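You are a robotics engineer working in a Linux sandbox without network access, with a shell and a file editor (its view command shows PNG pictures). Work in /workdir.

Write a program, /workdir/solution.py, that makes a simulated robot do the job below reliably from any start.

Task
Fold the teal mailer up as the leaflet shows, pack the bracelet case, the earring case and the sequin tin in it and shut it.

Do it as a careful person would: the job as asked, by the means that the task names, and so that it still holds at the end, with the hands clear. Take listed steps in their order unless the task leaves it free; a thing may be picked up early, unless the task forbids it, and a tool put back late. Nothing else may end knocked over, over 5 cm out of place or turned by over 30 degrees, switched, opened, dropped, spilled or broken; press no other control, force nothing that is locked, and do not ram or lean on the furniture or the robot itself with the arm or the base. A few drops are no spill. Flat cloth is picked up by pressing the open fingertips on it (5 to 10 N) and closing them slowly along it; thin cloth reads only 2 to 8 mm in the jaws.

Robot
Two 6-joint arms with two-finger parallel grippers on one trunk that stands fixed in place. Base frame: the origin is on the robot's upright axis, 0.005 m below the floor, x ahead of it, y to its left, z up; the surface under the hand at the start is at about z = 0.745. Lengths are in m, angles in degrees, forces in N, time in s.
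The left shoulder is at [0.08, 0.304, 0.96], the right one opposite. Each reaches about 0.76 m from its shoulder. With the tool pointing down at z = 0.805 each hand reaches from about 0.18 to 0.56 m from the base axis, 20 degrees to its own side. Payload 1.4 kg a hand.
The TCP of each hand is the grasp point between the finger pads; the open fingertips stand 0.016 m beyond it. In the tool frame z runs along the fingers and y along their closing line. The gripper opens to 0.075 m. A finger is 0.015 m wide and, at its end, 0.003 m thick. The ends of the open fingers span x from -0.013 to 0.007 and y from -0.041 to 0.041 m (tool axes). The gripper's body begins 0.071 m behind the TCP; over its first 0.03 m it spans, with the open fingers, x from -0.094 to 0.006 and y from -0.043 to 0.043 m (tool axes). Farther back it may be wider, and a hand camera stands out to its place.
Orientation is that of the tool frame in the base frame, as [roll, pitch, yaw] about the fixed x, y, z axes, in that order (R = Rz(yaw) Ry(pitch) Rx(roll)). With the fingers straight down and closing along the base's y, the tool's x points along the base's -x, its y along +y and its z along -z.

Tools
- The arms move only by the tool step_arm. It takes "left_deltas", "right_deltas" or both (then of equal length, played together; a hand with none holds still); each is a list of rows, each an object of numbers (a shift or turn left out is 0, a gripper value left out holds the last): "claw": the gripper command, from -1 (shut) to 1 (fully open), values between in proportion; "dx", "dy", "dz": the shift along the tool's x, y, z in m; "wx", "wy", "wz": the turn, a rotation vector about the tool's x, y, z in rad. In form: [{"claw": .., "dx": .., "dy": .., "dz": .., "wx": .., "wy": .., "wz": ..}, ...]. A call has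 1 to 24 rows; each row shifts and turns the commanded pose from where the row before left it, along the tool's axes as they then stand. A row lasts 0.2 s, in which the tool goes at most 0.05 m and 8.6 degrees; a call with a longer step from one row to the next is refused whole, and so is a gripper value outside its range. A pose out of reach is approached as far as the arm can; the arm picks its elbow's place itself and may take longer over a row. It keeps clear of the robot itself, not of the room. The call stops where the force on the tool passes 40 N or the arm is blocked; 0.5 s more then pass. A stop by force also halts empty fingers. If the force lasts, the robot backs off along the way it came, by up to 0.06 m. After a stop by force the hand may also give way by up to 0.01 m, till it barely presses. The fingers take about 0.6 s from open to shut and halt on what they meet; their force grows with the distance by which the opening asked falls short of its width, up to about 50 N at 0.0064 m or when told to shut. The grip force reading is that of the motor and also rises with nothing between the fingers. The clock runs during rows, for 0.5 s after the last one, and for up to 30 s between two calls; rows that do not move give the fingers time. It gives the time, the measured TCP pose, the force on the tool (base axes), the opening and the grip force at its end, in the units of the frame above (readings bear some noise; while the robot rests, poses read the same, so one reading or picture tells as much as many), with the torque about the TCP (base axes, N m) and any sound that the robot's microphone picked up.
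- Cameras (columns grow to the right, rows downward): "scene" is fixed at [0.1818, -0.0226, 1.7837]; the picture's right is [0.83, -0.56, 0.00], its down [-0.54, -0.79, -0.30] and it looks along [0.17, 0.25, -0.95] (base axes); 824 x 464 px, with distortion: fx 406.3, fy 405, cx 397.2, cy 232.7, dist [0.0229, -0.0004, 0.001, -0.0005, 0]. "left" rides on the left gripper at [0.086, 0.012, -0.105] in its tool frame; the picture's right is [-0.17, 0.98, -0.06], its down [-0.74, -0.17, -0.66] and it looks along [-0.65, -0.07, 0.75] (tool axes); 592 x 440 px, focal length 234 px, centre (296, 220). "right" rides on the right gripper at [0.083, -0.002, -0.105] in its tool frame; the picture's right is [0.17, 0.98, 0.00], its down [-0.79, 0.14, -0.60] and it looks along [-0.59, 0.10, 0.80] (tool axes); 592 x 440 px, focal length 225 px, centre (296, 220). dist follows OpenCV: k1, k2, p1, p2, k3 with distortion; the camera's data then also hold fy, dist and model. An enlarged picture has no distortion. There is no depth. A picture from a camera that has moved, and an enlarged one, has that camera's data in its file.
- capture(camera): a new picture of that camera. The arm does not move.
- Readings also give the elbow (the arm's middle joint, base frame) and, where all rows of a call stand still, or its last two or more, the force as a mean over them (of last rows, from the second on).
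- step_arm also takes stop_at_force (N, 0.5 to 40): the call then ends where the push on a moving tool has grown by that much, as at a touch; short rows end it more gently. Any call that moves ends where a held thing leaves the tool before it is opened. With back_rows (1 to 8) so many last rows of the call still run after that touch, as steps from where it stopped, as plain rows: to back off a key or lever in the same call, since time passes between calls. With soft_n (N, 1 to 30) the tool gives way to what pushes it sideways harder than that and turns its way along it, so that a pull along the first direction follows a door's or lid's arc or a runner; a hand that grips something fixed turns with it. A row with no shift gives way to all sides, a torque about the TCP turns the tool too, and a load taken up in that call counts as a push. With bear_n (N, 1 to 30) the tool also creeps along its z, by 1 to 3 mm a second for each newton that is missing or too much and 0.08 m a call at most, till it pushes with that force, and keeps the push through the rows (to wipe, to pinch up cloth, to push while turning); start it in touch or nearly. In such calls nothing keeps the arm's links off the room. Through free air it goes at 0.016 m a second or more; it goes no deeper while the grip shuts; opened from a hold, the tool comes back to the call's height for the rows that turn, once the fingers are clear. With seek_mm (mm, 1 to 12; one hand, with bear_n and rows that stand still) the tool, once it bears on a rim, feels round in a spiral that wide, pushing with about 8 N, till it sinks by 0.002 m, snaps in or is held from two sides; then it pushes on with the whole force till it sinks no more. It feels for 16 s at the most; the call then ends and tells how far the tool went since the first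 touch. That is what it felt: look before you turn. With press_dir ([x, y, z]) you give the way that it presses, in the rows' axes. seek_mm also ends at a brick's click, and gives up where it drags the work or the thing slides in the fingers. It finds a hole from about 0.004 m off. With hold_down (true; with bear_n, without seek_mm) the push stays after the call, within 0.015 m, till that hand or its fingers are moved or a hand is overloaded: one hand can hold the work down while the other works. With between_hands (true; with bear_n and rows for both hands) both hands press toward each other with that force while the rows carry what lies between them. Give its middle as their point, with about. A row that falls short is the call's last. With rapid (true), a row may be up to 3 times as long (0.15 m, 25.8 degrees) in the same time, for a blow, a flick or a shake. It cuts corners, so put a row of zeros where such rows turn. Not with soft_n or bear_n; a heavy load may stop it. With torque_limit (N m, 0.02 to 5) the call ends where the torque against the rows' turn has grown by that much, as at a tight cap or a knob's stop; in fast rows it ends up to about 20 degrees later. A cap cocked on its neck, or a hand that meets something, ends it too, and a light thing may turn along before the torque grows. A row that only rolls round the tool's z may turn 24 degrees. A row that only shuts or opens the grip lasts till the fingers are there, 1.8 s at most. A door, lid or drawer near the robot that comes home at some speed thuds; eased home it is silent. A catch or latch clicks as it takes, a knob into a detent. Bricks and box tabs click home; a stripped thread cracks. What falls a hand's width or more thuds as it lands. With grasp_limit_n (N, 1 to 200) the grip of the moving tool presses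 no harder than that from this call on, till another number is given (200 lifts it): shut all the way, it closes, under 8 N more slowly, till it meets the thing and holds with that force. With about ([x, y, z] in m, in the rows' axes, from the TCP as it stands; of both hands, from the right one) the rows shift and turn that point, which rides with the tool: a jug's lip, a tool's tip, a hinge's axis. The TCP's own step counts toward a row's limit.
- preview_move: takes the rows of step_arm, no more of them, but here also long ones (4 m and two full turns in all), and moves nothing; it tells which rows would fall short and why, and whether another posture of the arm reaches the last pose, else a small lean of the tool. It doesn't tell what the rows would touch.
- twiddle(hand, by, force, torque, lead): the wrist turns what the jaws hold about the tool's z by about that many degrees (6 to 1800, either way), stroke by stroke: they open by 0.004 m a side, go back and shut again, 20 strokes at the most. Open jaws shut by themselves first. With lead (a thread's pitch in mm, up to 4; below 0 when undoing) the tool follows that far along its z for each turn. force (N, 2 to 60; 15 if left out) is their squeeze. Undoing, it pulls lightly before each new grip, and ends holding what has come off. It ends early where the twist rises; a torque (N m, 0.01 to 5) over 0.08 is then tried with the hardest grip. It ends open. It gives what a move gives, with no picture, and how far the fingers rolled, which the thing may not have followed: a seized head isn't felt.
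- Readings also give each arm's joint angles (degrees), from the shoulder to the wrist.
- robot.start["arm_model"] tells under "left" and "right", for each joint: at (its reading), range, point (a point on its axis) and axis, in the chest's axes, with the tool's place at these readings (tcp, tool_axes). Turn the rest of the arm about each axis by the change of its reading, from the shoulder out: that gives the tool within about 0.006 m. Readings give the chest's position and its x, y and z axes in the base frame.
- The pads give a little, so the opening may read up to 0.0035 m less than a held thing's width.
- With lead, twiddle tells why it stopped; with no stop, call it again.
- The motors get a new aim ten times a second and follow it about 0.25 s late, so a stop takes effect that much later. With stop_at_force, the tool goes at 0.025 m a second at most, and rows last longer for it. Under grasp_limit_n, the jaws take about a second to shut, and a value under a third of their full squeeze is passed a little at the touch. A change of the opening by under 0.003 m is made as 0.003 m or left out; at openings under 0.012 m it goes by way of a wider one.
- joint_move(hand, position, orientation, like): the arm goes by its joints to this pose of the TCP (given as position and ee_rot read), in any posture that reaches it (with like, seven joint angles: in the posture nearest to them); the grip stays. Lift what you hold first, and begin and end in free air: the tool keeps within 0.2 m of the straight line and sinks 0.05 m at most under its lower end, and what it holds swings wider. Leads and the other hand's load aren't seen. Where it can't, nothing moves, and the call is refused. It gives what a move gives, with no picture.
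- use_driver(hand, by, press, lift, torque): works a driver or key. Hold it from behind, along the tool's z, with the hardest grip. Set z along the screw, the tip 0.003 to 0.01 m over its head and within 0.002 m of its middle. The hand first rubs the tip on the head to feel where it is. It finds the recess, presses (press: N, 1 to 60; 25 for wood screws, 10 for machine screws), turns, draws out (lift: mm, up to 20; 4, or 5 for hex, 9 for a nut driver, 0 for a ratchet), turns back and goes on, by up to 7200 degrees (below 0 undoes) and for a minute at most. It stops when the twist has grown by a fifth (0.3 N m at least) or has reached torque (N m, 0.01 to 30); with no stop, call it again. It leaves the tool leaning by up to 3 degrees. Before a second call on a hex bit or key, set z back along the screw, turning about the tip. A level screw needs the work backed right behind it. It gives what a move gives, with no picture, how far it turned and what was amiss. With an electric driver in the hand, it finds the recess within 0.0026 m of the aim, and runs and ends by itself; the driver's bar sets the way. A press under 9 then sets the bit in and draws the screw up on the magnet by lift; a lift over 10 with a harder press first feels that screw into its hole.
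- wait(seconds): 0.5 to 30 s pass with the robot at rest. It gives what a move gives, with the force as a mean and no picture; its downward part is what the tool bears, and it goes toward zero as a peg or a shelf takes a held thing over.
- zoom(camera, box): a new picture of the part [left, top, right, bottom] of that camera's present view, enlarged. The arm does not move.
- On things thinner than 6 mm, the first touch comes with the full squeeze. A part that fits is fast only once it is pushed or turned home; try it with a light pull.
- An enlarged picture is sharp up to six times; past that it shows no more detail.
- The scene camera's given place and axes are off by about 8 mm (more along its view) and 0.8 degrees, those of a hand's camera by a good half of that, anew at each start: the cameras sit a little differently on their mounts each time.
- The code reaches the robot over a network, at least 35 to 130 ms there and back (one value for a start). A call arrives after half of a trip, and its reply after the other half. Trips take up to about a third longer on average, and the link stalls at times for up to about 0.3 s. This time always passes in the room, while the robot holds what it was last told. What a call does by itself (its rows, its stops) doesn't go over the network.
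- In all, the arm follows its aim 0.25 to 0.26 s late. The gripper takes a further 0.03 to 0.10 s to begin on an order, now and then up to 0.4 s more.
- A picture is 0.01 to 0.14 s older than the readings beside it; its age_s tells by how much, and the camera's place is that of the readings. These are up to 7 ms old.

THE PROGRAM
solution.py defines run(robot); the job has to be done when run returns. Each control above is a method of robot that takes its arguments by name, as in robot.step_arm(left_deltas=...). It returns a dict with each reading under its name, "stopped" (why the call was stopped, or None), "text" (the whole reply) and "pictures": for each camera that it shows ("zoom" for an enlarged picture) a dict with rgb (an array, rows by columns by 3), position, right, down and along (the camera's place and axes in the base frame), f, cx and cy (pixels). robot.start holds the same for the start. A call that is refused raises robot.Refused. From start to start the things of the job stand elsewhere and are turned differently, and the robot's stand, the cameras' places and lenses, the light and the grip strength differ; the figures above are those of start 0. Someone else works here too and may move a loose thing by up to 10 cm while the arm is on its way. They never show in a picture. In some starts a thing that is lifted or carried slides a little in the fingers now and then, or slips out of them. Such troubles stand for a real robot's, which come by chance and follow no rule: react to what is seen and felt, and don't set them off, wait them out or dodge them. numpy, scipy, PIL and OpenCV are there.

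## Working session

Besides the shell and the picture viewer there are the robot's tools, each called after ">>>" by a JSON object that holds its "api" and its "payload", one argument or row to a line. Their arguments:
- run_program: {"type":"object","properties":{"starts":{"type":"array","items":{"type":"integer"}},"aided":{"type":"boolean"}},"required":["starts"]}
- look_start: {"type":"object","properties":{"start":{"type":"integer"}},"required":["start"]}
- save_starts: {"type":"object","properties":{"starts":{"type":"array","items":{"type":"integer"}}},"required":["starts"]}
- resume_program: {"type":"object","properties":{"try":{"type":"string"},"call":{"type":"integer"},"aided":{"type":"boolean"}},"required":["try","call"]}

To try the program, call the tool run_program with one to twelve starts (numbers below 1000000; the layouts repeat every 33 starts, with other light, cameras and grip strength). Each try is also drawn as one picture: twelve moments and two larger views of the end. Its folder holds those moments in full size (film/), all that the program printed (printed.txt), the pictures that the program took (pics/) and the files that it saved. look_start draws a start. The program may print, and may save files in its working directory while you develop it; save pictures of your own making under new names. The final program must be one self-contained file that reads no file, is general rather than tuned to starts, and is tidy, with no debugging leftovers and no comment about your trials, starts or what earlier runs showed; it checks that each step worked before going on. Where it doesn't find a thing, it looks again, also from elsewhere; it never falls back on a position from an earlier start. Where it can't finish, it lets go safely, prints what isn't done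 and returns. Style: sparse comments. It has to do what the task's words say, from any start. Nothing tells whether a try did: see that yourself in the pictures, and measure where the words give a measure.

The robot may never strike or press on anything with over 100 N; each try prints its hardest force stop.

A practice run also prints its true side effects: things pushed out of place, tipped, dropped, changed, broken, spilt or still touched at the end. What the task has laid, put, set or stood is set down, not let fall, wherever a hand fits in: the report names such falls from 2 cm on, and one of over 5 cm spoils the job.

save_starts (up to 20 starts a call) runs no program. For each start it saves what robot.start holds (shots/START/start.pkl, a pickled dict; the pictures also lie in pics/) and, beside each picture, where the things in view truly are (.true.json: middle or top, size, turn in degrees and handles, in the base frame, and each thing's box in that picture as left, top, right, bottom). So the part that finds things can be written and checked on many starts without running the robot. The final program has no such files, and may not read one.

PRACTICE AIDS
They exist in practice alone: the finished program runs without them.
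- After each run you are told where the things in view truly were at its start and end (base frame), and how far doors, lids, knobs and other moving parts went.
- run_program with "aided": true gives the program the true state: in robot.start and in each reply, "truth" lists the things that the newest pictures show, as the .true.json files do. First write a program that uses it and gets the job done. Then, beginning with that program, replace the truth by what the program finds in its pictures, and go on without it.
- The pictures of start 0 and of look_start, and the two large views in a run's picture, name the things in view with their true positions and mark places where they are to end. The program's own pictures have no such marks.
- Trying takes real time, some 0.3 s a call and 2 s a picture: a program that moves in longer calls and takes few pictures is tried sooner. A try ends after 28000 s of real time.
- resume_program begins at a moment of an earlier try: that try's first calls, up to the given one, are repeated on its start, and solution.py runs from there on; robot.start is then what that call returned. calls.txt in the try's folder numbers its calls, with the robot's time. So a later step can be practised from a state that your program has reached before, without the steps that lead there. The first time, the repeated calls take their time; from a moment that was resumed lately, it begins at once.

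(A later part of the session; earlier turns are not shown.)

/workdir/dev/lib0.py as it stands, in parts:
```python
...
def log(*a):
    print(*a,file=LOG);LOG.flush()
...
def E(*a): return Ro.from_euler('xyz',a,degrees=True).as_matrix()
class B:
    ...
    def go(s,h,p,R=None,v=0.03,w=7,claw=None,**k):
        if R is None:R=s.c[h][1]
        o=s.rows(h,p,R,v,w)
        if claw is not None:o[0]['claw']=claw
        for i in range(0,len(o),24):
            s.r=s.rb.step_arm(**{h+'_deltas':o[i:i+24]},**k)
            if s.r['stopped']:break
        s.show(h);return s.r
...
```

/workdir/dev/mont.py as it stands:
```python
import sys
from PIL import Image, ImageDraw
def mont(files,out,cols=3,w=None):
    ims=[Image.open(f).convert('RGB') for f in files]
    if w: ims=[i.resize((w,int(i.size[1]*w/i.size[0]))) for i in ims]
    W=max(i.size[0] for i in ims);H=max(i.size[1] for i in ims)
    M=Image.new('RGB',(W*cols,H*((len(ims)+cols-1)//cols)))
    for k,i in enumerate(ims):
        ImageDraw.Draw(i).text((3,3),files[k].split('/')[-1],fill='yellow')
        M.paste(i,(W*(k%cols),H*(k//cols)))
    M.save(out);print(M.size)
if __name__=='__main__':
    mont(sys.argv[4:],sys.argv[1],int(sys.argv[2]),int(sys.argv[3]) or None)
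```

View /workdir/dev/a.png

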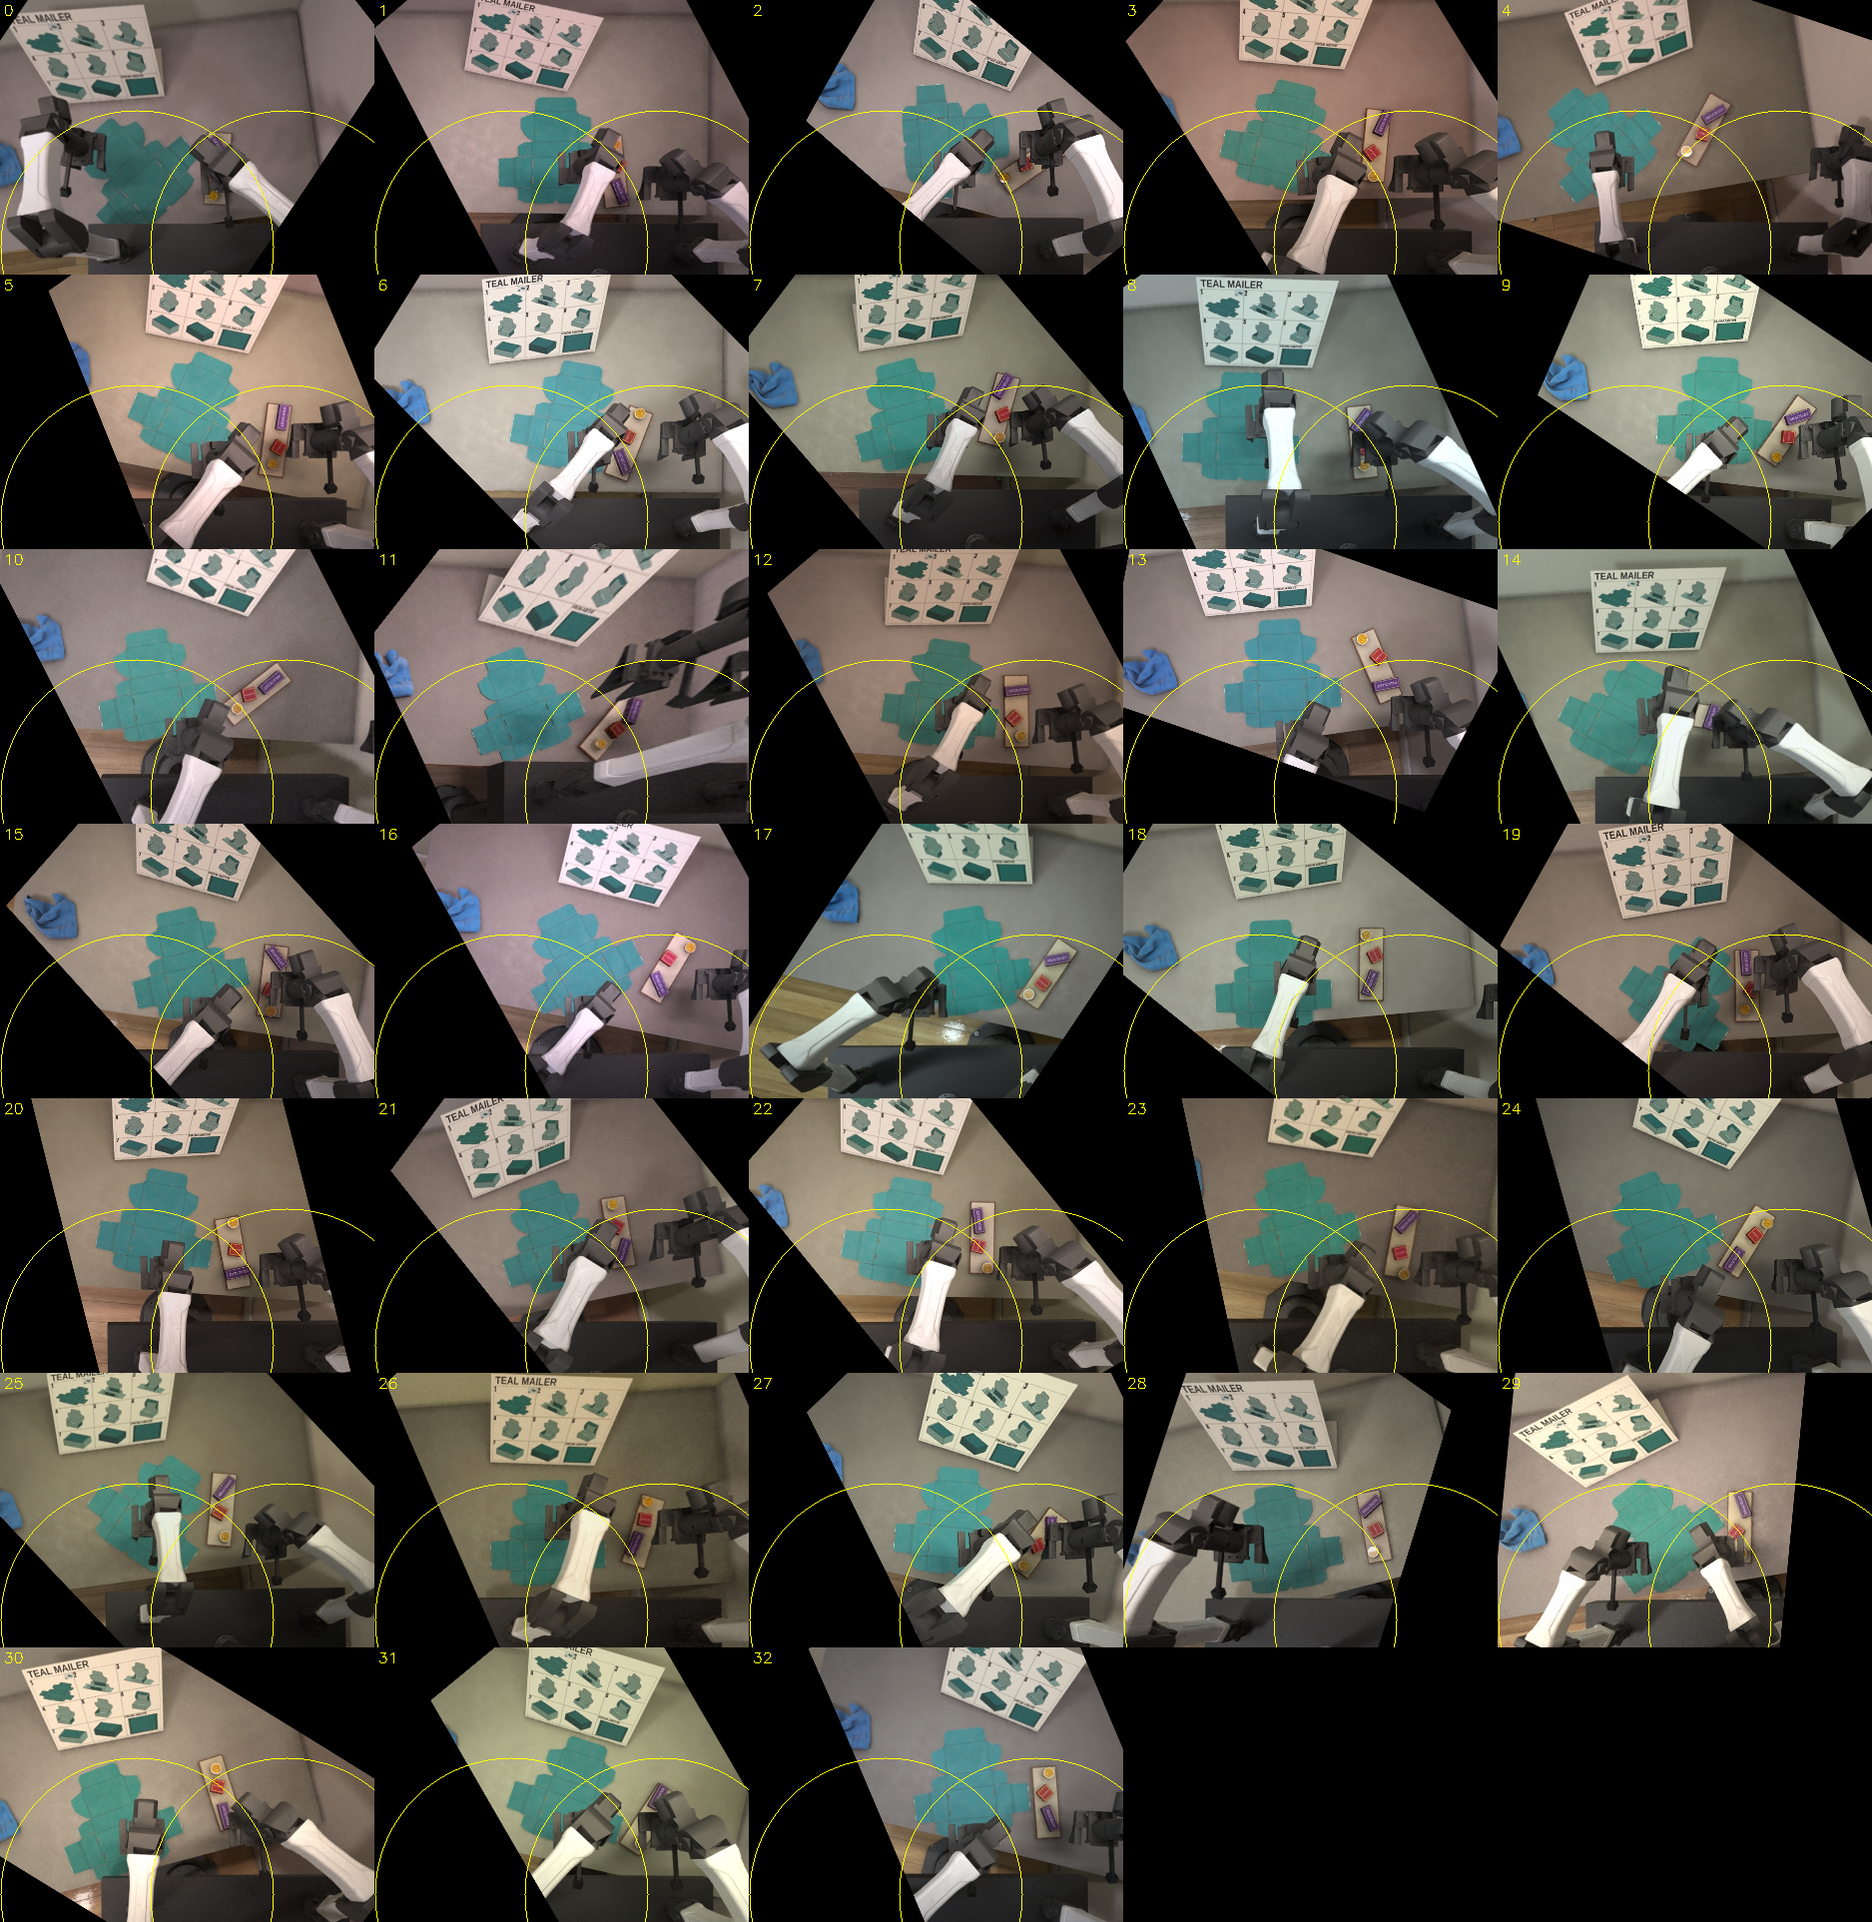

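```bash
cd /workdir && cat > dev/e2.py <<'E'
def run(robot):
    b=B(robot)
    T={t['name']:t for t in robot.start['truth']}
    c=np.array(T['teal mailer']['centre'])
    D=E(180,0,180)
    rng=np.random.default_rng(1)
    data=[]
    park={'left':[0.3,0.45,1.0],'right':[0.3,-0.25,1.0]}
    def rec(h,pic=False):
        d=dict(h=h,c=b.c[h],r={k:v for k,v in b.r.items() if k not in('pictures','text')})
        if pic: d['pic']=robot.capture(camera=h)['pictures'][h]
        data.append(d)
    b.go('right',park['right'],D)
    for h in('left','right'):
        sg=1 if h=='left' else -1
        for i in range(16):
            p=c+[rng.uniform(-.1,.1),sg*rng.uniform(0,.2),rng.uniform(.05,.16)]
            az=np.degrees(np.arctan2(p[1]-sg*.3,p[0]-.06))
            R=E(0,0,az)@E(rng.uniform(-25,25),-rng.uniform(0,40),0)@E(0,0,rng.uniform(-70,70))@D
            b.go(h,p,R,claw=-1 if i%2 else 1);rec(h,True)
            for k in range(2):
                d=rng.normal(size=3);d*=0.025/np.linalg.norm(d)
                b.go(h,p+d*(1 if d[2]>0 or p[2]>c[2]+.08 else -1),R,v=0.004 if k else 0.012);rec(h)
        b.go(h,b.c[h][0]+[0,0,.1]);b.go(h,park[h],D)
    r=robot.capture(camera='scene')
    pickle.dump(dict(data=data,start=robot.start,scene=r['pictures']['scene']),open('d.pkl','wb'))
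    R=E(0,0,-90)@D
    b.go('right',[0.36,-0.08,0.95],E(0,0,0)@D,claw=-1)
    b.go('left',[0.36,0.16,0.93],E(0,0,-90)@E(0,-65,0)@D,claw=1)
    r=robot.capture(camera='left');log(r['text']);log(b.r['text'])
    robot.zoom(camera='left',box=[146,60,446,280])
    b.go('right',[0.36,-0.08,0.95],E(0,0,90)@D,claw=-1);log(b.r['text'])
    robot.zoom(camera='left',box=[146,60,446,280])
E
cat dev/lib0.py dev/e2.py > solution.py
```

```text
(no output)
```

>>> {"api": "run_program", "payload": {
  "starts": [12,15],
  "aided": true
}}

```text
start 12: the program ran to its end; ended at 214 s after 140 calls; force stops 0; side effects: none; picture: runs/005_start12/film.png
truly, at the start (base frame, m): teal mailer middle [0.4, 0.095, 0.742], turned -98.0 degrees; bracelet case middle [0.498, -0.207, 0.758], turned 96.0 degrees; teal mailer inside top [0.404, 0.094, 0.744], turned -98.0 degrees; earring case middle [0.388, -0.193, 0.758], turned 134.0 degrees; sequin tin middle [0.317, -0.218, 0.758], turned -92.0 degrees; teal mailer front wall middle [0.308, 0.107, 0.742], turned to 0.0 degrees (shut 90.0, open 0.0); teal mailer left front ear middle [0.326, 0.228, 0.742], turned to -0.0 degrees (shut 90.0, open 0.0); teal mailer right front ear middle [0.293, -0.014, 0.742], turned to -0.0 degrees (shut 90.0, open 0.0); teal mailer left outer wall middle [0.418, 0.223, 0.742], turned to 0.0 degrees (shut 90.0, open 0.0); teal mailer right outer wall middle [0.383, -0.034, 0.742], turned to 0.0 degrees (shut 90.0, open 0.0); teal mailer back wall middle [0.492, 0.082, 0.742], turned to -0.0 degrees (shut 90.0, open 0.0); teal mailer left wall top middle [0.422, 0.258, 0.742], turned to 0.0 degrees (shut 90.0, open 0.0); teal mailer right wall top middle [0.378, -0.069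, 0.742], turned to 0.0 degrees (shut 90.0, open 0.0); teal mailer right inner wall middle [0.373, -0.103, 0.742], turned to 0.0 degrees (shut 90.0, open 0.0); order board middle [0.418, -0.208, 0.745], turned -89.0 degrees; teal mailer left inner wall middle [0.427, 0.292, 0.742], turned to 0.0 degrees (shut 90.0, open 0.0)
truly, at the end (base frame, m): teal mailer middle [0.4, 0.095, 0.742], turned -98.0 degrees; bracelet case middle [0.498, -0.207, 0.758], turned 96.0 degrees; teal mailer inside top [0.404, 0.094, 0.744], turned -98.0 degrees; earring case middle [0.388, -0.193, 0.758], turned 134.0 degrees; sequin tin middle [0.317, -0.218, 0.758], turned -92.0 degrees; teal mailer right inner wall middle [0.373, -0.103, 0.742], turned to 0.0 degrees (shut 90.0, open 0.0); teal mailer right wall top middle [0.378, -0.069, 0.742], turned to 0.0 degrees (shut 90.0, open 0.0); teal mailer left front ear middle [0.326, 0.228, 0.742], turned to -0.0 degrees (shut 90.0, open 0.0); teal mailer front wall middle [0.308, 0.107, 0.742], turned to 0.0 degrees (shut 90.0, open 0.0); teal mailer left outer wall middle [0.418, 0.223, 0.742], turned to 0.0 degrees (shut 90.0, open 0.0); teal mailer right outer wall middle [0.383, -0.034, 0.742], turned to 0.0 degrees (shut 90.0, open 0.0); teal mailer left wall top middle [0.422, 0.258, 0.742], turned to 0.0 degrees (shut 90.0, open 0.0); teal mailer right front ear middle [0.293, -0.014, 0.742], turned to -0.0 degrees (shut 90.0, open 0.0); order board middle [0.418, -0.208, 0.745], turned -89.0 degrees; teal mailer right back ear middle [0.474, -0.039, 0.742], turned to 0.0 degrees (shut 90.0, open 0.0); teal mailer left inner wall middle [0.427, 0.292, 0.742], turned to 0.0 degrees (shut 90.0, open 0.0)
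truly, parts that move: teal mailer front wall turns from 90 (shut) to 0 (open) degrees: 0 at the start, 0 to 0 on the way, 0 at the end; teal mailer left front ear turns from 90 (shut) to 0 (open) degrees: -0 at the start, -0 to -0 on the way, -0 at the end; teal mailer right front ear turns from 90 (shut) to 0 (open) degrees: -0 at the start, -0 to -0 on the way, -0 at the end; teal mailer left outer wall turns from 90 (shut) to 0 (open) degrees: 0 at the start, 0 to 0 on the way, 0 at the end; teal mailer right outer wall turns from 90 (shut) to 0 (open) degrees: 0 at the start, 0 to 0 on the way, 0 at the end; teal mailer back wall turns from 90 (shut) to 0 (open) degrees: -0 at the start, -0 to -0 on the way, -0 at the end; teal mailer left wall top turns from 90 (shut) to 0 (open) degrees: 0 at the start, 0 to 0 on the way, 0 at the end; teal mailer right wall top turns from 90 (shut) to 0 (open) degrees: 0 at the start, 0 to 0 on the way, 0 at the end

start 15: the program ran to its end; ended at 214 s after 140 calls; force stops 0; side effects: none; picture: runs/005_start15/film.png
truly, at the start (base frame, m): teal mailer middle [0.419, 0.093, 0.743], turned -77.0 degrees; bracelet case middle [0.52, -0.243, 0.759], turned -143.0 degrees; teal mailer inside top [0.423, 0.094, 0.744], turned -77.0 degrees; earring case middle [0.39, -0.217, 0.759], turned -28.0 degrees; sequin tin middle [0.308, -0.218, 0.759], turned 143.0 degrees; order board middle [0.428, -0.231, 0.746], turned -96.0 degrees; teal mailer front wall middle [0.329, 0.073, 0.743], turned to 0.0 degrees (shut 90.0, open 0.0); teal mailer right front ear middle [0.357, -0.046, 0.743], turned to -0.0 degrees (shut 90.0, open 0.0); teal mailer right inner wall middle [0.463, -0.101, 0.743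], turned to 0.0 degrees (shut 90.0, open 0.0); teal mailer left front ear middle [0.303, 0.193, 0.743], turned to -0.0 degrees (shut 90.0, open 0.0); teal mailer right wall top middle [0.455, -0.067, 0.743], turned to 0.0 degrees (shut 90.0, open 0.0); teal mailer right outer wall middle [0.448, -0.033, 0.743], turned to 0.0 degrees (shut 90.0, open 0.0); teal mailer left outer wall middle [0.391, 0.22, 0.743], turned to 0.0 degrees (shut 90.0, open 0.0); teal mailer left wall top middle [0.383, 0.254, 0.743], turned to 0.0 degrees (shut 90.0, open 0.0); teal mailer left inner wall middle [0.376, 0.288, 0.743], turned to 0.0 degrees (shut 90.0, open 0.0); teal mailer back wall middle [0.51, 0.114, 0.743], turned to -0.0 degrees (shut 90.0, open 0.0)
truly, at the end (base frame, m): teal mailer middle [0.419, 0.093, 0.743], turned -77.0 degrees; bracelet case middle [0.52, -0.243, 0.759], turned -143.0 degrees; teal mailer inside top [0.423, 0.094, 0.744], turned -77.0 degrees; earring case middle [0.39, -0.217, 0.759], turned -28.0 degrees; sequin tin middle [0.308, -0.218, 0.759], turned 143.0 degrees; teal mailer right front ear middle [0.357, -0.046, 0.743], turned to -0.0 degrees (shut 90.0, open 0.0); teal mailer left front ear middle [0.303, 0.193, 0.743], turned to -0.0 degrees (shut 90.0, open 0.0); teal mailer left outer wall middle [0.391, 0.22, 0.743], turned to 0.0 degrees (shut 90.0, open 0.0); teal mailer left wall top middle [0.383, 0.254, 0.743], turned to 0.0 degrees (shut 90.0, open 0.0); teal mailer front wall middle [0.329, 0.073, 0.743], turned to 0.0 degrees (shut 90.0, open 0.0); teal mailer left inner wall middle [0.376, 0.288, 0.743], turned to 0.0 degrees (shut 90.0, open 0.0); teal mailer left back ear middle [0.482, 0.233, 0.743], turned to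 0.0 degrees (shut 90.0, open 0.0); teal mailer right outer wall middle [0.448, -0.033, 0.743], turned to 0.0 degrees (shut 90.0, open 0.0); teal mailer right wall top middle [0.455, -0.067, 0.743], turned to 0.0 degrees (shut 90.0, open 0.0); teal mailer right inner wall middle [0.463, -0.101, 0.743], turned to 0.0 degrees (shut 90.0, open 0.0); teal mailer back wall middle [0.51, 0.114, 0.743], turned to -0.0 degrees (shut 90.0, open 0.0)
truly, parts that move: teal mailer front wall turns from 90 (shut) to 0 (open) degrees: 0 at the start, 0 to 0 on the way, 0 at the end; teal mailer right front ear turns from 90 (shut) to 0 (open) degrees: -0 at the start, -0 to -0 on the way, -0 at the end; teal mailer right inner wall turns from 90 (shut) to 0 (open) degrees: 0 at the start, 0 to 0 on the way, 0 at the end; teal mailer left front ear turns from 90 (shut) to 0 (open) degrees: -0 at the start, -0 to -0 on the way, -0 at the end; teal mailer right wall top turns from 90 (shut) to 0 (open) degrees: 0 at the start, 0 to 0 on the way, 0 at the end; teal mailer right outer wall turns from 90 (shut) to 0 (open) degrees: 0 at the start, 0 to 0 on the way, 0 at the end; teal mailer left outer wall turns from 90 (shut) to 0 (open) degrees: 0 at the start, 0 to 0 on the way, 0 at the end; teal mailer left wall top turns from 90 (shut) to 0 (open) degrees: 0 at the start, 0 to 0 on the way, 0 at the end
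```

```bash
cd /workdir; ls runs/005_start12; grep -h cmd runs/005_start1*/log.txt | grep -v "None$" | cut -c1-300; cat > dev/kin.py <<'E'
import numpy as np
from scipy.spatial.transform import Rotation as Ro
def rot(a,t):
    x,y,z=a;K=np.array([[0,-z,y],[z,0,-x],[-y,x,0]]);return np.eye(3)+np.sin(t)*K+(1-np.cos(t))*K@K
IDX=[0,1,3,4,5,6]
class Kin:
    def __init__(s,start,h):
        m=start['arm_model'][h];o=np.array(start['chest position']);o=np.array([0,0,.96])
        s.q0=np.radians(m['at'])[IDX];s.pt=np.array(m['point'])[IDX]+o;a=np.array(m['axis'])[IDX];s.ax=a/np.linalg.norm(a,axis=1)[:,None]
        s.lim=np.radians(m['range'])[IDX];s.p=np.array(m['tcp'])+o;s.R=Ro.from_matrix(np.array(m['tool_axes']).T).as_matrix()
    def fk(s,q,full=False):
        R=np.eye(3);t=np.zeros(3);P=[];A=[]
        for i in range(6):
            P.append(R@s.pt[i]+t);A.append(R@s.ax[i])
            r=rot(s.ax[i],q[i]-s.q0[i]);t=t+R@(s.pt[i]-r@s.pt[i]);R=R@r
        if full:return R@s.p+t,R@s.R,np.array(P),np.array(A)
        return R@s.p+t,R@s.R
    def ik(s,p,R,q):
        q=np.array(q,float)
        for _ in range(40):
            p1,R1,P,A=s.fk(q,True);e=np.r_[p-p1,0.2*Ro.from_matrix(R@R1.T).as_rotvec()]
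            if np.abs(e).max()<1e-5:break
            J=np.r_[np.cross(A,p1-P).T,0.2*A.T];d=np.linalg.solve(J.T@J+1e-5*np.eye(6),J.T@e)
            q=np.clip(q+d*min(1,0.3/np.abs(d).max()),*s.lim.T)
        return q,np.linalg.norm(e)
E
cat > dev/an2.py <<'E'
import pickle,sys;sys.path.insert(0,'dev')
from kin import *
np.set_printoptions(suppress=True,precision=2,linewidth=200)
for s in(12,15):
    D=pickle.load(open(f'runs/005_start{s}/d.pkl','rb'))
    for h in('left','right'):
        K=Kin(D['start'],h);qp=K.q0;E=[];X=[]
        for d in D['data']:
            if d['h']!=h:continue
            r=d['r'];q=np.radians(r[h+'_joint angles'])[IDX];p,R=K.fk(q);Rm=Ro.from_euler('xyz',r[h+'_ee_rot'],degrees=True).as_matrix()
            E.append(np.r_[(p-r[h+'_position'])*1e3,Ro.from_matrix(R@Rm.T).as_rotvec(degrees=True)])
            qc,e=K.ik(*d['c'],q)
            if e<1e-4:X.append(np.degrees(np.r_[qc-qp,qc-q]))
            else: print('unreach',e)
            qp=qc
        E=np.array(E);X=np.array(X);print(s,h,'fk err',E.mean(0),E.std(0))
        for j in range(6):
            a=X[X[:,j]>2.5,6+j];b=X[X[:,j]<-2.5,6+j];print('   j',j,'+ %.2f %.2f'%(a.mean(),a.std()),len(a),' - %.2f %.2f'%(b.mean(),b.std()),len(b))
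E
python3 dev/an2.py; python3 dev/mont.py dev/a.png 3 0 $(ls runs/005_start12/pics/*.png | tail -3) $(ls runs/005_start12/pics/*left.png | sed -n 2,4p)
```

```text
calls.txt
d.pkl
film
film.png
log.txt
pics
printed.txt
solution.py
12 left fk err [ 0.08 -0.07  0.08 -0.02 -0.01 -0.  ] [0.22 0.22 0.24 0.04 0.05 0.05]
   j 0 + 0.31 0.16 12  - -0.20 0.20 16
   j 1 + 0.77 0.25 13  - -0.70 0.34 16
   j 2 + 0.43 0.31 20  - -0.79 0.26 18
   j 3 + 0.56 0.27 19  - -0.41 0.35 15
   j 4 + 0.45 0.15 9  - -0.55 0.14 8
   j 5 + 0.40 0.17 13  - -0.32 0.24 17
unreach 0.03691389960395736
unreach 0.014353100713817969
unreach 0.03163895174947812
unreach 0.01907096897869676
unreach 0.013368848301236785
12 right fk err [-0.01  0.    0.02  0.   -0.02  0.01] [0.23 0.18 0.27 0.05 0.05 0.05]
   j 0 + 0.23 0.44 13  - -0.21 0.42 16
   j 1 + 1.61 2.53 14  - 1.75 3.19 20
   j 2 + -3.65 5.55 19  - -2.36 4.36 15
   j 3 + 1.02 2.86 14  - 1.48 3.37 14
   j 4 + 0.47 0.14 3  - 0.71 2.18 8
   j 5 + 2.32 3.61 12  - 1.41 3.58 17
15 left fk err [-0.1   0.08 -0.08 -0.    0.02 -0.  ] [0.22 0.21 0.26 0.05 0.05 0.06]
   j 0 + 0.55 0.18 12  - -0.18 0.17 16
   j 1 + 1.11 0.35 13  - -0.38 0.29 17
   j 2 + -0.06 0.39 20  - -1.53 0.47 18
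   j 3 + 0.82 0.33 19  - -0.23 0.24 15
   j 4 + 0.72 0.18 9  - -0.26 0.18 8
   j 5 + 0.76 0.19 13  - -0.17 0.26 17
unreach 0.036280169540137956
unreach 0.030768383007585092
unreach 0.015192462198775857
unreach 0.019198296122724355
unreach 0.043936548131195935
unreach 0.03466130700421096
unreach 0.025094073871066925
15 right fk err [ 0.05  0.1  -0.05  0.   -0.    0.01] [0.27 0.31 0.32 0.05 0.05 0.05]
   j 0 + -4.76 4.14 11  - -5.53 3.85 15
   j 1 + 6.31 9.50 13  - 2.18 6.50 19
   j 2 + -9.15 15.78 19  - -12.09 17.44 14
   j 3 + 12.13 13.29 15  - 11.25 11.18 12
   j 4 + -0.17 2.01 2  - -7.40 5.93 8
   j 5 + -18.73 10.65 11  - -23.72 5.60 16
(1776, 880)
```

View /workdir/dev/a.png

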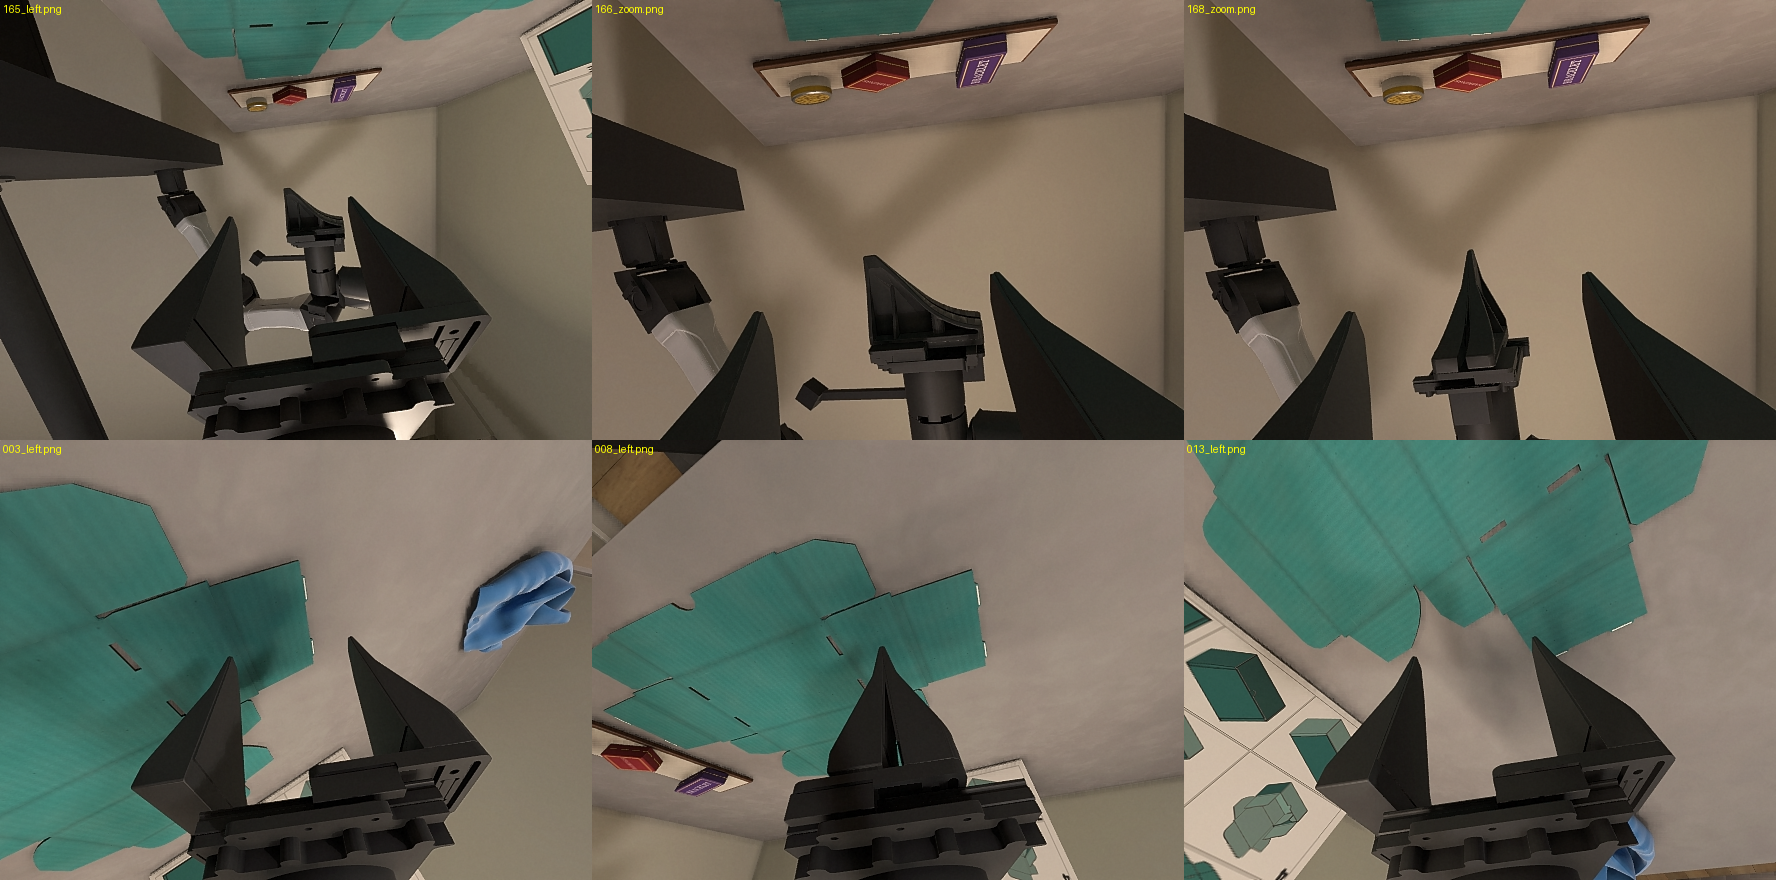

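```bash
cd /workdir && cat > dev/vis.py <<'E'
import numpy as np,cv2
from scipy.spatial.transform import Rotation as Ro
from scipy.optimize import least_squares
HALF=[(0,-114),(5,-115.3),(9,-119.5),(10.3,-124.5),(95.5,-124.5),(95.5,-122.5),(128.5,-120.5),(153,-107),(153,-69),(149,-65),(96,-65),(96,-62.8),(162.7,-62.8),(162.7,-59),(168,-58.7),(230,-56),
 (230,56),(168,58.7),(162.7,59),(162.7,62.8),(96,62.8),(96,65),(149,65),(153,69),(153,107),(128.5,120.5),(95.5,122.5),(95.5,124.5),(88,125),(88,127),(96,128.5),(105,133),(113,139),(123,149.5),(141,177.5),(141,218),(88,236.5),(88,243.9),(82.5,243.9),(82.5,276),(81.3,284),(77,291.5),(69,297.7),(59,300),(0,300)]
OUT=np.array(HALF+[(-u,v) for u,v in HALF[-2:0:-1]])/1000
def samples(poly,step=0.005,minlen=0.006):
    P=[];T=[]
    for a,b in zip(poly,np.roll(poly,-1,0)):
        L=np.linalg.norm(b-a)
        if L<minlen:continue
        n=max(1,int(L/step))
        for i in range(n):P.append(a+(b-a)*(i+.5)/n);T.append((b-a)/L)
    return np.array(P),np.array(T)
P2,T2=samples(OUT)
k=~((np.abs(P2[:,0])<0.155)&(np.abs(np.abs(P2[:,1])-0.064)<0.003))&~((np.abs(P2[:,0])>0.229)&(np.abs(np.abs(P2[:,1])-0.0325)<0.014))&~((np.abs(P2[:,0])<0.1)&(np.abs(P2[:,1]-0.125)<0.005))
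P3=np.c_[P2[k],np.zeros(k.sum())];N3=np.c_[T2[k,1],-T2[k,0],np.zeros(k.sum())]
def campose(p): return Ro.from_matrix(np.c_[p['right'],p['down'],p['along']]).as_matrix(),np.array(p['position'],float)
def proj(p,R,t,X):
    d=(X-t)@R;z=np.maximum(d[...,2],1e-3);x=d[...,0]/z;y=d[...,1]/z
    if p.get('dist') is not None:
        k1,k2,p1,p2,k3=p['dist'];r2=x*x+y*y;k=1+r2*(k1+r2*(k2+r2*k3));x,y=x*k+2*p1*x*y+p2*(r2+2*x*x),y*k+p1*(r2+2*y*y)+2*p2*x*y
    return np.stack([x*p['f']+p['cx']-.5,y*p.get('fy',p['f'])+p['cy']-.5],-1)
def edges(p,a,n,L):
    im=p['rgb'].astype('f4');s=np.arange(-L-5,L+5.01,0.5)
    xy=(a[:,None]+s[None,:,None]*n[:,None]).astype('f4')
    c=cv2.remap(im,xy[...,0],xy[...,1],cv2.INTER_LINEAR,borderValue=0)
    te=(c[...,1]-c[...,0]);tn=te/(c[...,1]+c[...,0]+20);br=c.max(-1)
    m=len(s);i=np.arange(10,m-10)
    g=te[:,i-2]+te[:,i-1]-te[:,i+1]-te[:,i+2]
    ok=(tn[:,i-6]>0.12)&(tn[:,i+8]<tn[:,i-6]-0.12)&(br[:,i+9]>0.62*br[:,i-6])
    sc=g*ok*(1-0.4*np.abs(s[i])/L)
    j=sc.argmax(1);r=np.arange(len(a));good=(sc[r,j]>8)&(j>0)&(j<len(i)-1)
    j=np.clip(j,1,len(i)-2);y0,y1,y2=g[r,j-1],g[r,j],g[r,j+1]
    return s[i][j]+0.5*np.clip(0.5*(y0-y2)/np.minimum(y0-2*y1+y2,-1e-3),-1,1),good
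def fitcam(p,X,N,Ls=(30,20,10,5,3)):
    R0,t0=campose(p);x=np.zeros(6)
    f=lambda x,X:proj(p,Ro.from_rotvec(x[3:]).as_matrix()@R0,t0+x[:3],X)
    T=np.cross([0,0,1],N)
    for L in Ls:
        a=f(x,X);t=f(x,X+T*1e-3)-a;n=np.c_[t[:,1],-t[:,0]];n/=np.linalg.norm(n,axis=1)[:,None]+1e-9;n*=np.sign(((f(x,X+N*1e-3)-a)*n).sum(1))[:,None]
        d,g=edges(p,a,n,L);b=a+d[:,None]*n
        r=least_squares(lambda x:np.r_[((f(x,X[g])-b[g])*n[g]).sum(1),x[:3]/0.05*L/10,x[3:]/0.3*L/10],x,loss='cauchy',f_scale=L/5,x_scale=0.01);x=r.x
    C=np.linalg.inv(r.jac.T@r.jac)
    return Ro.from_rotvec(x[3:]).as_matrix()@R0,t0+x[:3],g.sum(),np.median(np.abs(r.fun)),np.sqrt(np.diag(C)),(g,r.fun[:-6])
E
cat > dev/an3.py <<'E'
import pickle,sys;sys.path.insert(0,'dev')
from kin import *
from vis import *
np.set_printoptions(suppress=True,precision=1,linewidth=200)
def mpose(truth):
    T={t['name']:t for t in truth};c=np.array(T['teal mailer']['centre'])+[0,0,.001]
    d=np.array(T['teal mailer right wall top']['centre'])-T['teal mailer left wall top']['centre']
    return rot([0,0,1],np.arctan2(d[1],d[0])),c
out={}
for s in(12,15):
    D=pickle.load(open(f'runs/005_start{s}/d.pkl','rb'));Rm,c=mpose(D['start']['truth'])
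    X=P3@Rm.T+c;N=N3@Rm.T
    R,t,n,e,sd,_=fitcam(D['scene'],X,N,(12,6,3,3));print('scene',n,e,(t-D['scene']['position'])*1e3,sd*1e3)
    for d in D['data']:
        if 'pic' not in d:continue
        h=d['h'];r=d['r'];p=np.array(r[h+'_position']);Rt=Ro.from_euler('xyz',r[h+'_ee_rot'],degrees=True).as_matrix()
        R0,t0=campose(d['pic']);R,t,n,e,sd,_=fitcam(d['pic'],X,N)
        dR=R@R0.T;pt=t+dR@(p-t0);rv=Ro.from_matrix(dR).as_rotvec(degrees=True)
        out.setdefault((s,h),[]).append(dict(q=np.radians(r[h+'_joint angles'])[IDX],p=p,R=Rt,pt=pt,dR=dR,sd=sd,e=e,n=n,F=r[h+'_force'],T=r[h+'_wrist_torque']))
        if s==12:print(h[0],n,'%.2f'%e,'sd %.1f'%(sd[:3].max()*1e3),'dp',(pt-p)*1e3,'rv',rv,'tool',Rt.T@(pt-p)*1e3,Rt.T@rv,np.array(r[h+'_joint angles'])[IDX].round(0))
pickle.dump(out,open('dev/cal.pkl','wb'))
E
python3 dev/an3.py
```

```text
scene 292 0.09341868894918622 [19.5 10.1 -1.2] [7.1 9.6 4.8 7.1 5.4 1.5]
l 157 0.15 sd 0.6 dp [ 0.  -0.5 -6.5] rv [-2.9  1.8  0.3] tool [ 0.9 -3.   5.7] [ 3.1  1.3 -0.3] [ 14.  28. 111.  32. 114.   2.]
l 196 0.12 sd 0.5 dp [-0.9 -2.8 -2.5] rv [-2.7  1.4  0.5] tool [-0.  -2.9  2.6] [ 3.   0.2 -0.8] [  9.  23. 114.  38.  88. -13.]
l 148 0.15 sd 0.8 dp [4.2 0.8 0.7] rv [-3.   1.1  0.4] tool [-2.9 -3.2 -0.5] [ 0.8  3.  -0.8] [-1. 41. 80. 54. 78. 56.]
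l 222 0.10 sd 0.8 dp [ 3.4 -1.   4.9] rv [-2.9  0.9  0.3] tool [-2.8 -4.5 -2.9] [ 2.3  1.5 -1.4] [ -1.   6. 141.  18.  61.  27.]
l 147 0.08 sd 2.4 dp [ 2.2 -0.6 -1.5] rv [-3.1  1.7  0.6] tool [-1.  -1.9  1.7] [ 1.4  3.2 -0.7] [ 11.   5. 125.  42. 104.  44.]
l 215 0.10 sd 0.9 dp [-0.5  3.1 -8.7] rv [-0.5  2.6 -0.7] tool [ 6.2 -2.4  6.4] [ 2.7  0.7 -0.1] [ 44.   9. 129.  11. 107. -21.]
l 154 0.09 sd 1.4 dp [3.  1.2 4.1] rv [-2.6  1.3 -0.3] tool [-2.9 -3.1 -3. ] [ 1.4  2.3 -1.2] [  2.  32. 101.  26.  61.  43.]
l 195 0.11 sd 0.7 dp [-0.9  1.9 -2.4] rv [-2.2  2.2  0.3] tool [2.8 0.8 1.4] [ 2.8 -0.5 -1.3] [ 21.  38.  78.  51.  72. -29.]
l 238 0.10 sd 0.6 dp [-0.6 -0.3 -5.7] rv [-2.   2.2 -0.3] tool [ 2.6 -1.8  4.8] [ 2.6  1.2 -0.5] [ 26.  -0. 143.  14. 105.  -1.]
l 141 0.11 sd 0.9 dp [2.7 0.4 1.8] rv [-2.4  1.7  0.4] tool [-2.6 -1.  -1.7] [ 2.   1.9 -1.2] [10. 52. 68. 52. 68. 26.]
l 227 0.12 sd 0.5 dp [-0.6 -3.8 -2.5] rv [-2.8  1.4 -0.1] tool [-0.2 -3.6  2.8] [ 3.   0.1 -0.9] [  5.  17. 110.  36.  83. -19.]
l 111 0.11 sd 1.6 dp [ 3.6  3.3 -2.9] rv [-3.   1.7 -0.5] tool [-3.2 -0.1  4.7] [ 0.4  3.4 -0.6] [  6.  22. 102.  30. 102.  58.]
l 215 0.13 sd 0.4 dp [-2.2  1.7 -8.4] rv [-2.4  2.1  0.1] tool [ 3.3 -4.   7.2] [ 3.  -0.6 -0.6] [ 20.  20. 124.  20. 107. -36.]
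l 152 0.08 sd 1.6 dp [ 1.4 -0.8 -4.8] rv [-2.5  2.  -0.5] tool [ 1.7 -1.9  4.4] [1.6 2.9 0. ] [ 18.   4. 138.  17. 117.  38.]
l 162 0.12 sd 1.5 dp [-0.2  0.6 -1.6] rv [-2.2  1.9  0.3] tool [0.8 0.6 1.4] [ 2.5  1.  -1.1] [16. 30. 93. 42. 84. -2.]
l 229 0.11 sd 0.6 dp [-1.1 -4.2 -3.8] rv [-2.3  1.1 -1.2] tool [ 0.4 -4.8  3.1] [ 2.6 -0.7 -0.8] [  3.   3. 162. -25.  80. -34.]
r 180 0.14 sd 0.6 dp [ 2.6 -4.4 -4.2] rv [-0.7 -0.1  3.3] tool [-1.3 -5.   4.1] [ 0.5  0.2 -3.3] [48. 34. 92. 49. 90. 35.]
r 195 0.27 sd 0.6 dp [ 4.3 -0.  -5.6] rv [-1.1  0.9  3. ] tool [ 0.3 -3.2  6.3] [-0.7  0.3 -3.3] [ 51.  65.  30.  84. 102. -56.]
r 194 0.14 sd 0.3 dp [ 2.2 -0.  -6.2] rv [ 0.2 -1.1  3.3] tool [-1.1 -3.7  5.4] [ 0.2  0.4 -3.4] [ 30.  61.  54.  62.  67. -10.]
r 170 0.11 sd 0.8 dp [ 5.2  0.7 -4. ] rv [-1.1 -2.   2.4] tool [ 2.7 -4.4  4. ] [-0.2  0.7 -3.3] [ 39.  16. 128.   1.  64. -47.]
r 204 0.13 sd 0.7 dp [ 1.2 -4.  -3.7] rv [-1.4  0.1  3.3] tool [-0.9 -4.   3.9] [ 0.4  0.1 -3.6] [ 46.  26. 109.  33. 101.  56.]
r 214 0.16 sd 0.3 dp [ 4.4 -3.9 -3.8] rv [-1.8  0.5  3. ] tool [-0.2 -4.3  5.6] [ 0.4  0.4 -3.4] [ 56.  44.  86.  43. 111.  20.]
r 246 0.15 sd 0.7 dp [ 2.6 -2.2 -2.6] rv [-0.9  0.3  3.4] tool [-1.2 -2.7  3.1] [ 0.2  0.2 -3.5] [ 40.  21. 103.  51.  98.  18.]
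r 217 0.13 sd 0.4 dp [ 2.  -3.4 -5.6] rv [-1.3 -1.4  3. ] tool [-2.4 -4.9  4.1] [ 0.6 -0.2 -3.5] [ 39.  26. 118.  11.  80.  57.]
r 180 0.10 sd 1.7 dp [ 4.3 -2.1 -7.2] rv [-1.6 -1.7  2.5] tool [ 1.5 -6.5  5.4] [ 0.6  0.7 -3.3] [ 52.  21. 106.  16.  80.  17.]
r 162 0.11 sd 1.9 dp [ 3.   2.3 -4.1] rv [-0.5 -1.5  3. ] tool [ 0.1 -3.2  4.5] [-0.2  0.6 -3.3] [ 38.  36.  86.  42.  66. -52.]
r 131 0.13 sd 1.0 dp [-0.9 -1.8 -2.5] rv [-1.1  1.3  3.4] tool [ 1.6 -1.3  2.5] [ 0.1  0.5 -3.7] [ 36.  72.  16.  86. 110.  37.]
r 127 0.14 sd 1.9 dp [ 5.5 -0.8 -5.2] rv [-2.1 -0.8  3.1] tool [ 3.2 -2.8  6.4] [-0.4  0.8 -3.8] [ 66.  33. 109.  15. 102. -40.]
r 161 0.14 sd 1.1 dp [ 2.2 -1.6 -4.6] rv [-1.4  0.4  3.6] tool [ 0.7 -1.5  5.1] [-0.1  0.4 -3.9] [ 48.  71.  19.  78. 104.  -2.]
r 143 0.16 sd 1.3 dp [ 1.7 -2.2 -4.7] rv [-1.8  0.4  3.5] tool [ 1.3 -2.   4.9] [-0.   0.5 -4. ] [ 39.  48.  74.  38. 104.  13.]
r 148 0.18 sd 1.7 dp [ 1.8 -0.9 -3.2] rv [-1.4  0.6  3.4] tool [-0.  -0.9  3.7] [-0.3  0.5 -3.7] [ 32.  36.  86.  39. 104.   5.]
r 198 0.11 sd 1.0 dp [ 4.6 -2.8 -6.3] rv [-1.2 -1.6  3. ] tool [ 1.1 -7.   4.3] [ 0.2  0.7 -3.5] [42. 27. 94. 28. 72.  6.]
scene 292 0.10662937892166506 [25.9 14.8  6.5] [ 7.8 11.2  1.6 10.   7.1  1.2]
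```

```bash
cd /workdir && cat > dev/an4.py <<'E'
import pickle,sys;sys.path.insert(0,'dev')
from kin import *
from scipy.optimize import least_squares
np.set_printoptions(suppress=True,precision=2,linewidth=200)
for s in(12,15):
    D=pickle.load(open(f'runs/005_start{s}/d.pkl','rb'));h='left'
    K=Kin(D['start'],h);L=[d for d in D['data'] if d['h']==h]
    p0=np.array(D['start'][h+'_position']);print(D['start'][h+'_ee_rot'],D['start'][h+'_force'])
    def res(x,ret=False):
        G=Ro.from_rotvec(x[3:6]).as_matrix();o=[];Q=[]
        for d in L:
            r=d['r'];q=np.radians(r[h+'_joint angles'])[IDX];p,R,P,A=K.fk(q,True)
            qc,e=K.ik(G@(d['c'][0]-p0)+p0+x[:3],G@d['c'][1],q)
            tau=np.cross(A,p-P)@r[h+'_force']+A@r[h+'_wrist_torque']
            o.append(x[6:]*(qc-q)+tau);Q.append(np.r_[qc,q])
        return np.array(Q) if ret else (np.array(o)/[.2,.2,.2,.1,.1,.03]).ravel()
    r=least_squares(res,np.r_[np.zeros(6),80,80,80,40,10,10],diff_step=None,x_scale=[.01]*6+[10]*6,jac=lambda x:np.array([(res(x+np.eye(12)[i]*1e-3)-res(x-np.eye(12)[i]*1e-3))/2e-3 for i in range(12)]).T,max_nfev=6)
    print(r.x[:3]*1e3,np.degrees(r.x[3:6]),r.x[6:],r.fun.reshape(-1,6).std(0))
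    Q=np.degrees(res(r.x,True));dq=Q[1:,:6]-Q[:-1,:6];e=(Q[:,:6]-Q[:,6:])[1:]
    for j in range(6):
        a=e[dq[:,j]>2.5,j];b=e[dq[:,j]<-2.5,j];print('   j',j,'+ %.2f %.2f'%(a.mean(),a.std()),len(a),' - %.2f %.2f'%(b.mean(),b.std()),len(b))
C=pickle.load(open('dev/cal.pkl','rb'))
for s in(12,15):
    D=pickle.load(open(f'runs/005_start{s}/d.pkl','rb'));KK={h:Kin(D['start'],h) for h in('left','right')}
    def res(x,ret=False):
        o=[];G=rot([0,0,1],x[3])
        for i,h in enumerate(('left','right')):
            y=x[4+i*15:19+i*15];K=KK[h]
            for d in C[s,h]:
                p,R,P,A=K.fk(d['q'],True);g=np.cross(A,p-P)[:,2];dq=y[:6].copy();dq[1:4]+=y[12:15]*g[1:4]
                p1,R1=K.fk(d['q']+dq);p1=p1+R1@y[6:9];R1=R1@Ro.from_rotvec(y[9:12]).as_matrix()
                e=np.r_[(p1-p+d['p']-(G@(d['pt']-[.4,.1,0])+[.4,.1,0]+x[:3]))*1e3,Ro.from_matrix(R1@R.T@(G@d['dR']).T).as_rotvec(degrees=True)]
                o.append(e if ret else e/np.r_[np.hypot(d['sd'][:3]*300,.5),np.hypot(d['sd'][3:]*20,.15)])
        return np.array(o) if ret else np.r_[np.ravel(o),x/np.r_[[.001]*3,.003,([.03]*6+[.003]*3+[.005]*3+[.03]*3)*2]]
    r=least_squares(res,np.zeros(34),x_scale=.01,loss='soft_l1');e=res(r.x,True);print(s,e[:16].std(0),e[16:].std(0),r.x[:4]*1e3)
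    for i in range(2):y=r.x[4+i*15:19+i*15];print(np.degrees(y[:6]),y[6:9]*1e3,np.degrees(y[9:12]),np.degrees(y[12:])*.3)
E
python3 dev/an4.py
```

```text
[-179.3, 0.0, 179.7] [-0.1, 0.6, 0.1]
[ 1.77  1.21 -6.31] [1.33 0.36 0.53] [ 33.03 -13.07  92.12 -52.64   0.24   6.75] [1.61 2.54 3.31 6.64 1.57 2.62]
   j 0 + 0.18 0.20 12  - -0.33 0.20 15
   j 1 + 1.45 0.31 12  - 0.03 0.44 16
   j 2 + 0.39 0.32 19  - -0.84 0.28 18
   j 3 + 0.50 0.26 19  - -0.47 0.35 14
   j 4 + 1.65 0.14 8  - 0.75 0.15 8
   j 5 + 0.43 0.28 13  - -0.31 0.22 16
[-180.0, 0.4, 179.9] [0.1, 0.0, 0.6]
[-0.22  1.71 -3.27] [0.37 0.09 0.12] [ 45.67 -21.75  70.09 -46.69   1.76   7.11] [1.83 2.54 4.49 8.51 1.81 3.39]
   j 0 + 0.28 0.14 12  - -0.47 0.13 15
   j 1 + 1.23 0.27 12  - -0.21 0.32 17
   j 2 + 0.36 0.33 19  - -1.01 0.35 18
   j 3 + 0.39 0.28 19  - -0.62 0.26 14
   j 4 + 0.97 0.13 8  - -0.02 0.14 8
   j 5 + 0.51 0.17 13  - -0.44 0.20 16
12 [0.29 0.88 0.68 0.22 0.07 0.16] [1.24 1.06 0.91 0.2  0.13 0.2 ] [-4.56 -0.7   0.33  6.68]
[-1.44 -0.7   0.47  0.78 -3.07 -0.22] [-0.72 -3.25  1.55] [-0.04  0.04  0.02] [-0.51 -0.01 -0.25]
[ 0.24 -0.36  0.44  0.06  0.3  -3.61] [-0.41 -0.08  1.29] [-0.18 -0.09 -0.04] [-0.37  0.01 -0.27]
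15 [0.36 1.14 0.66 0.18 0.12 0.22] [0.86 0.91 0.78 0.18 0.09 0.18] [-4.76  2.44  0.3   2.38]
[-0.38 -1.15  0.83  0.43 -0.08 -0.55] [-1.37 -2.59  2.51] [-0.07 -0.17  0.03] [-0.48  0.   -0.52]
[-0.7  -0.45  0.85  0.37 -1.68  1.82] [  5.98   4.57 -11.27] [-0.06 -0.64  0.02] [-0.34  0.16 -0.49]
```

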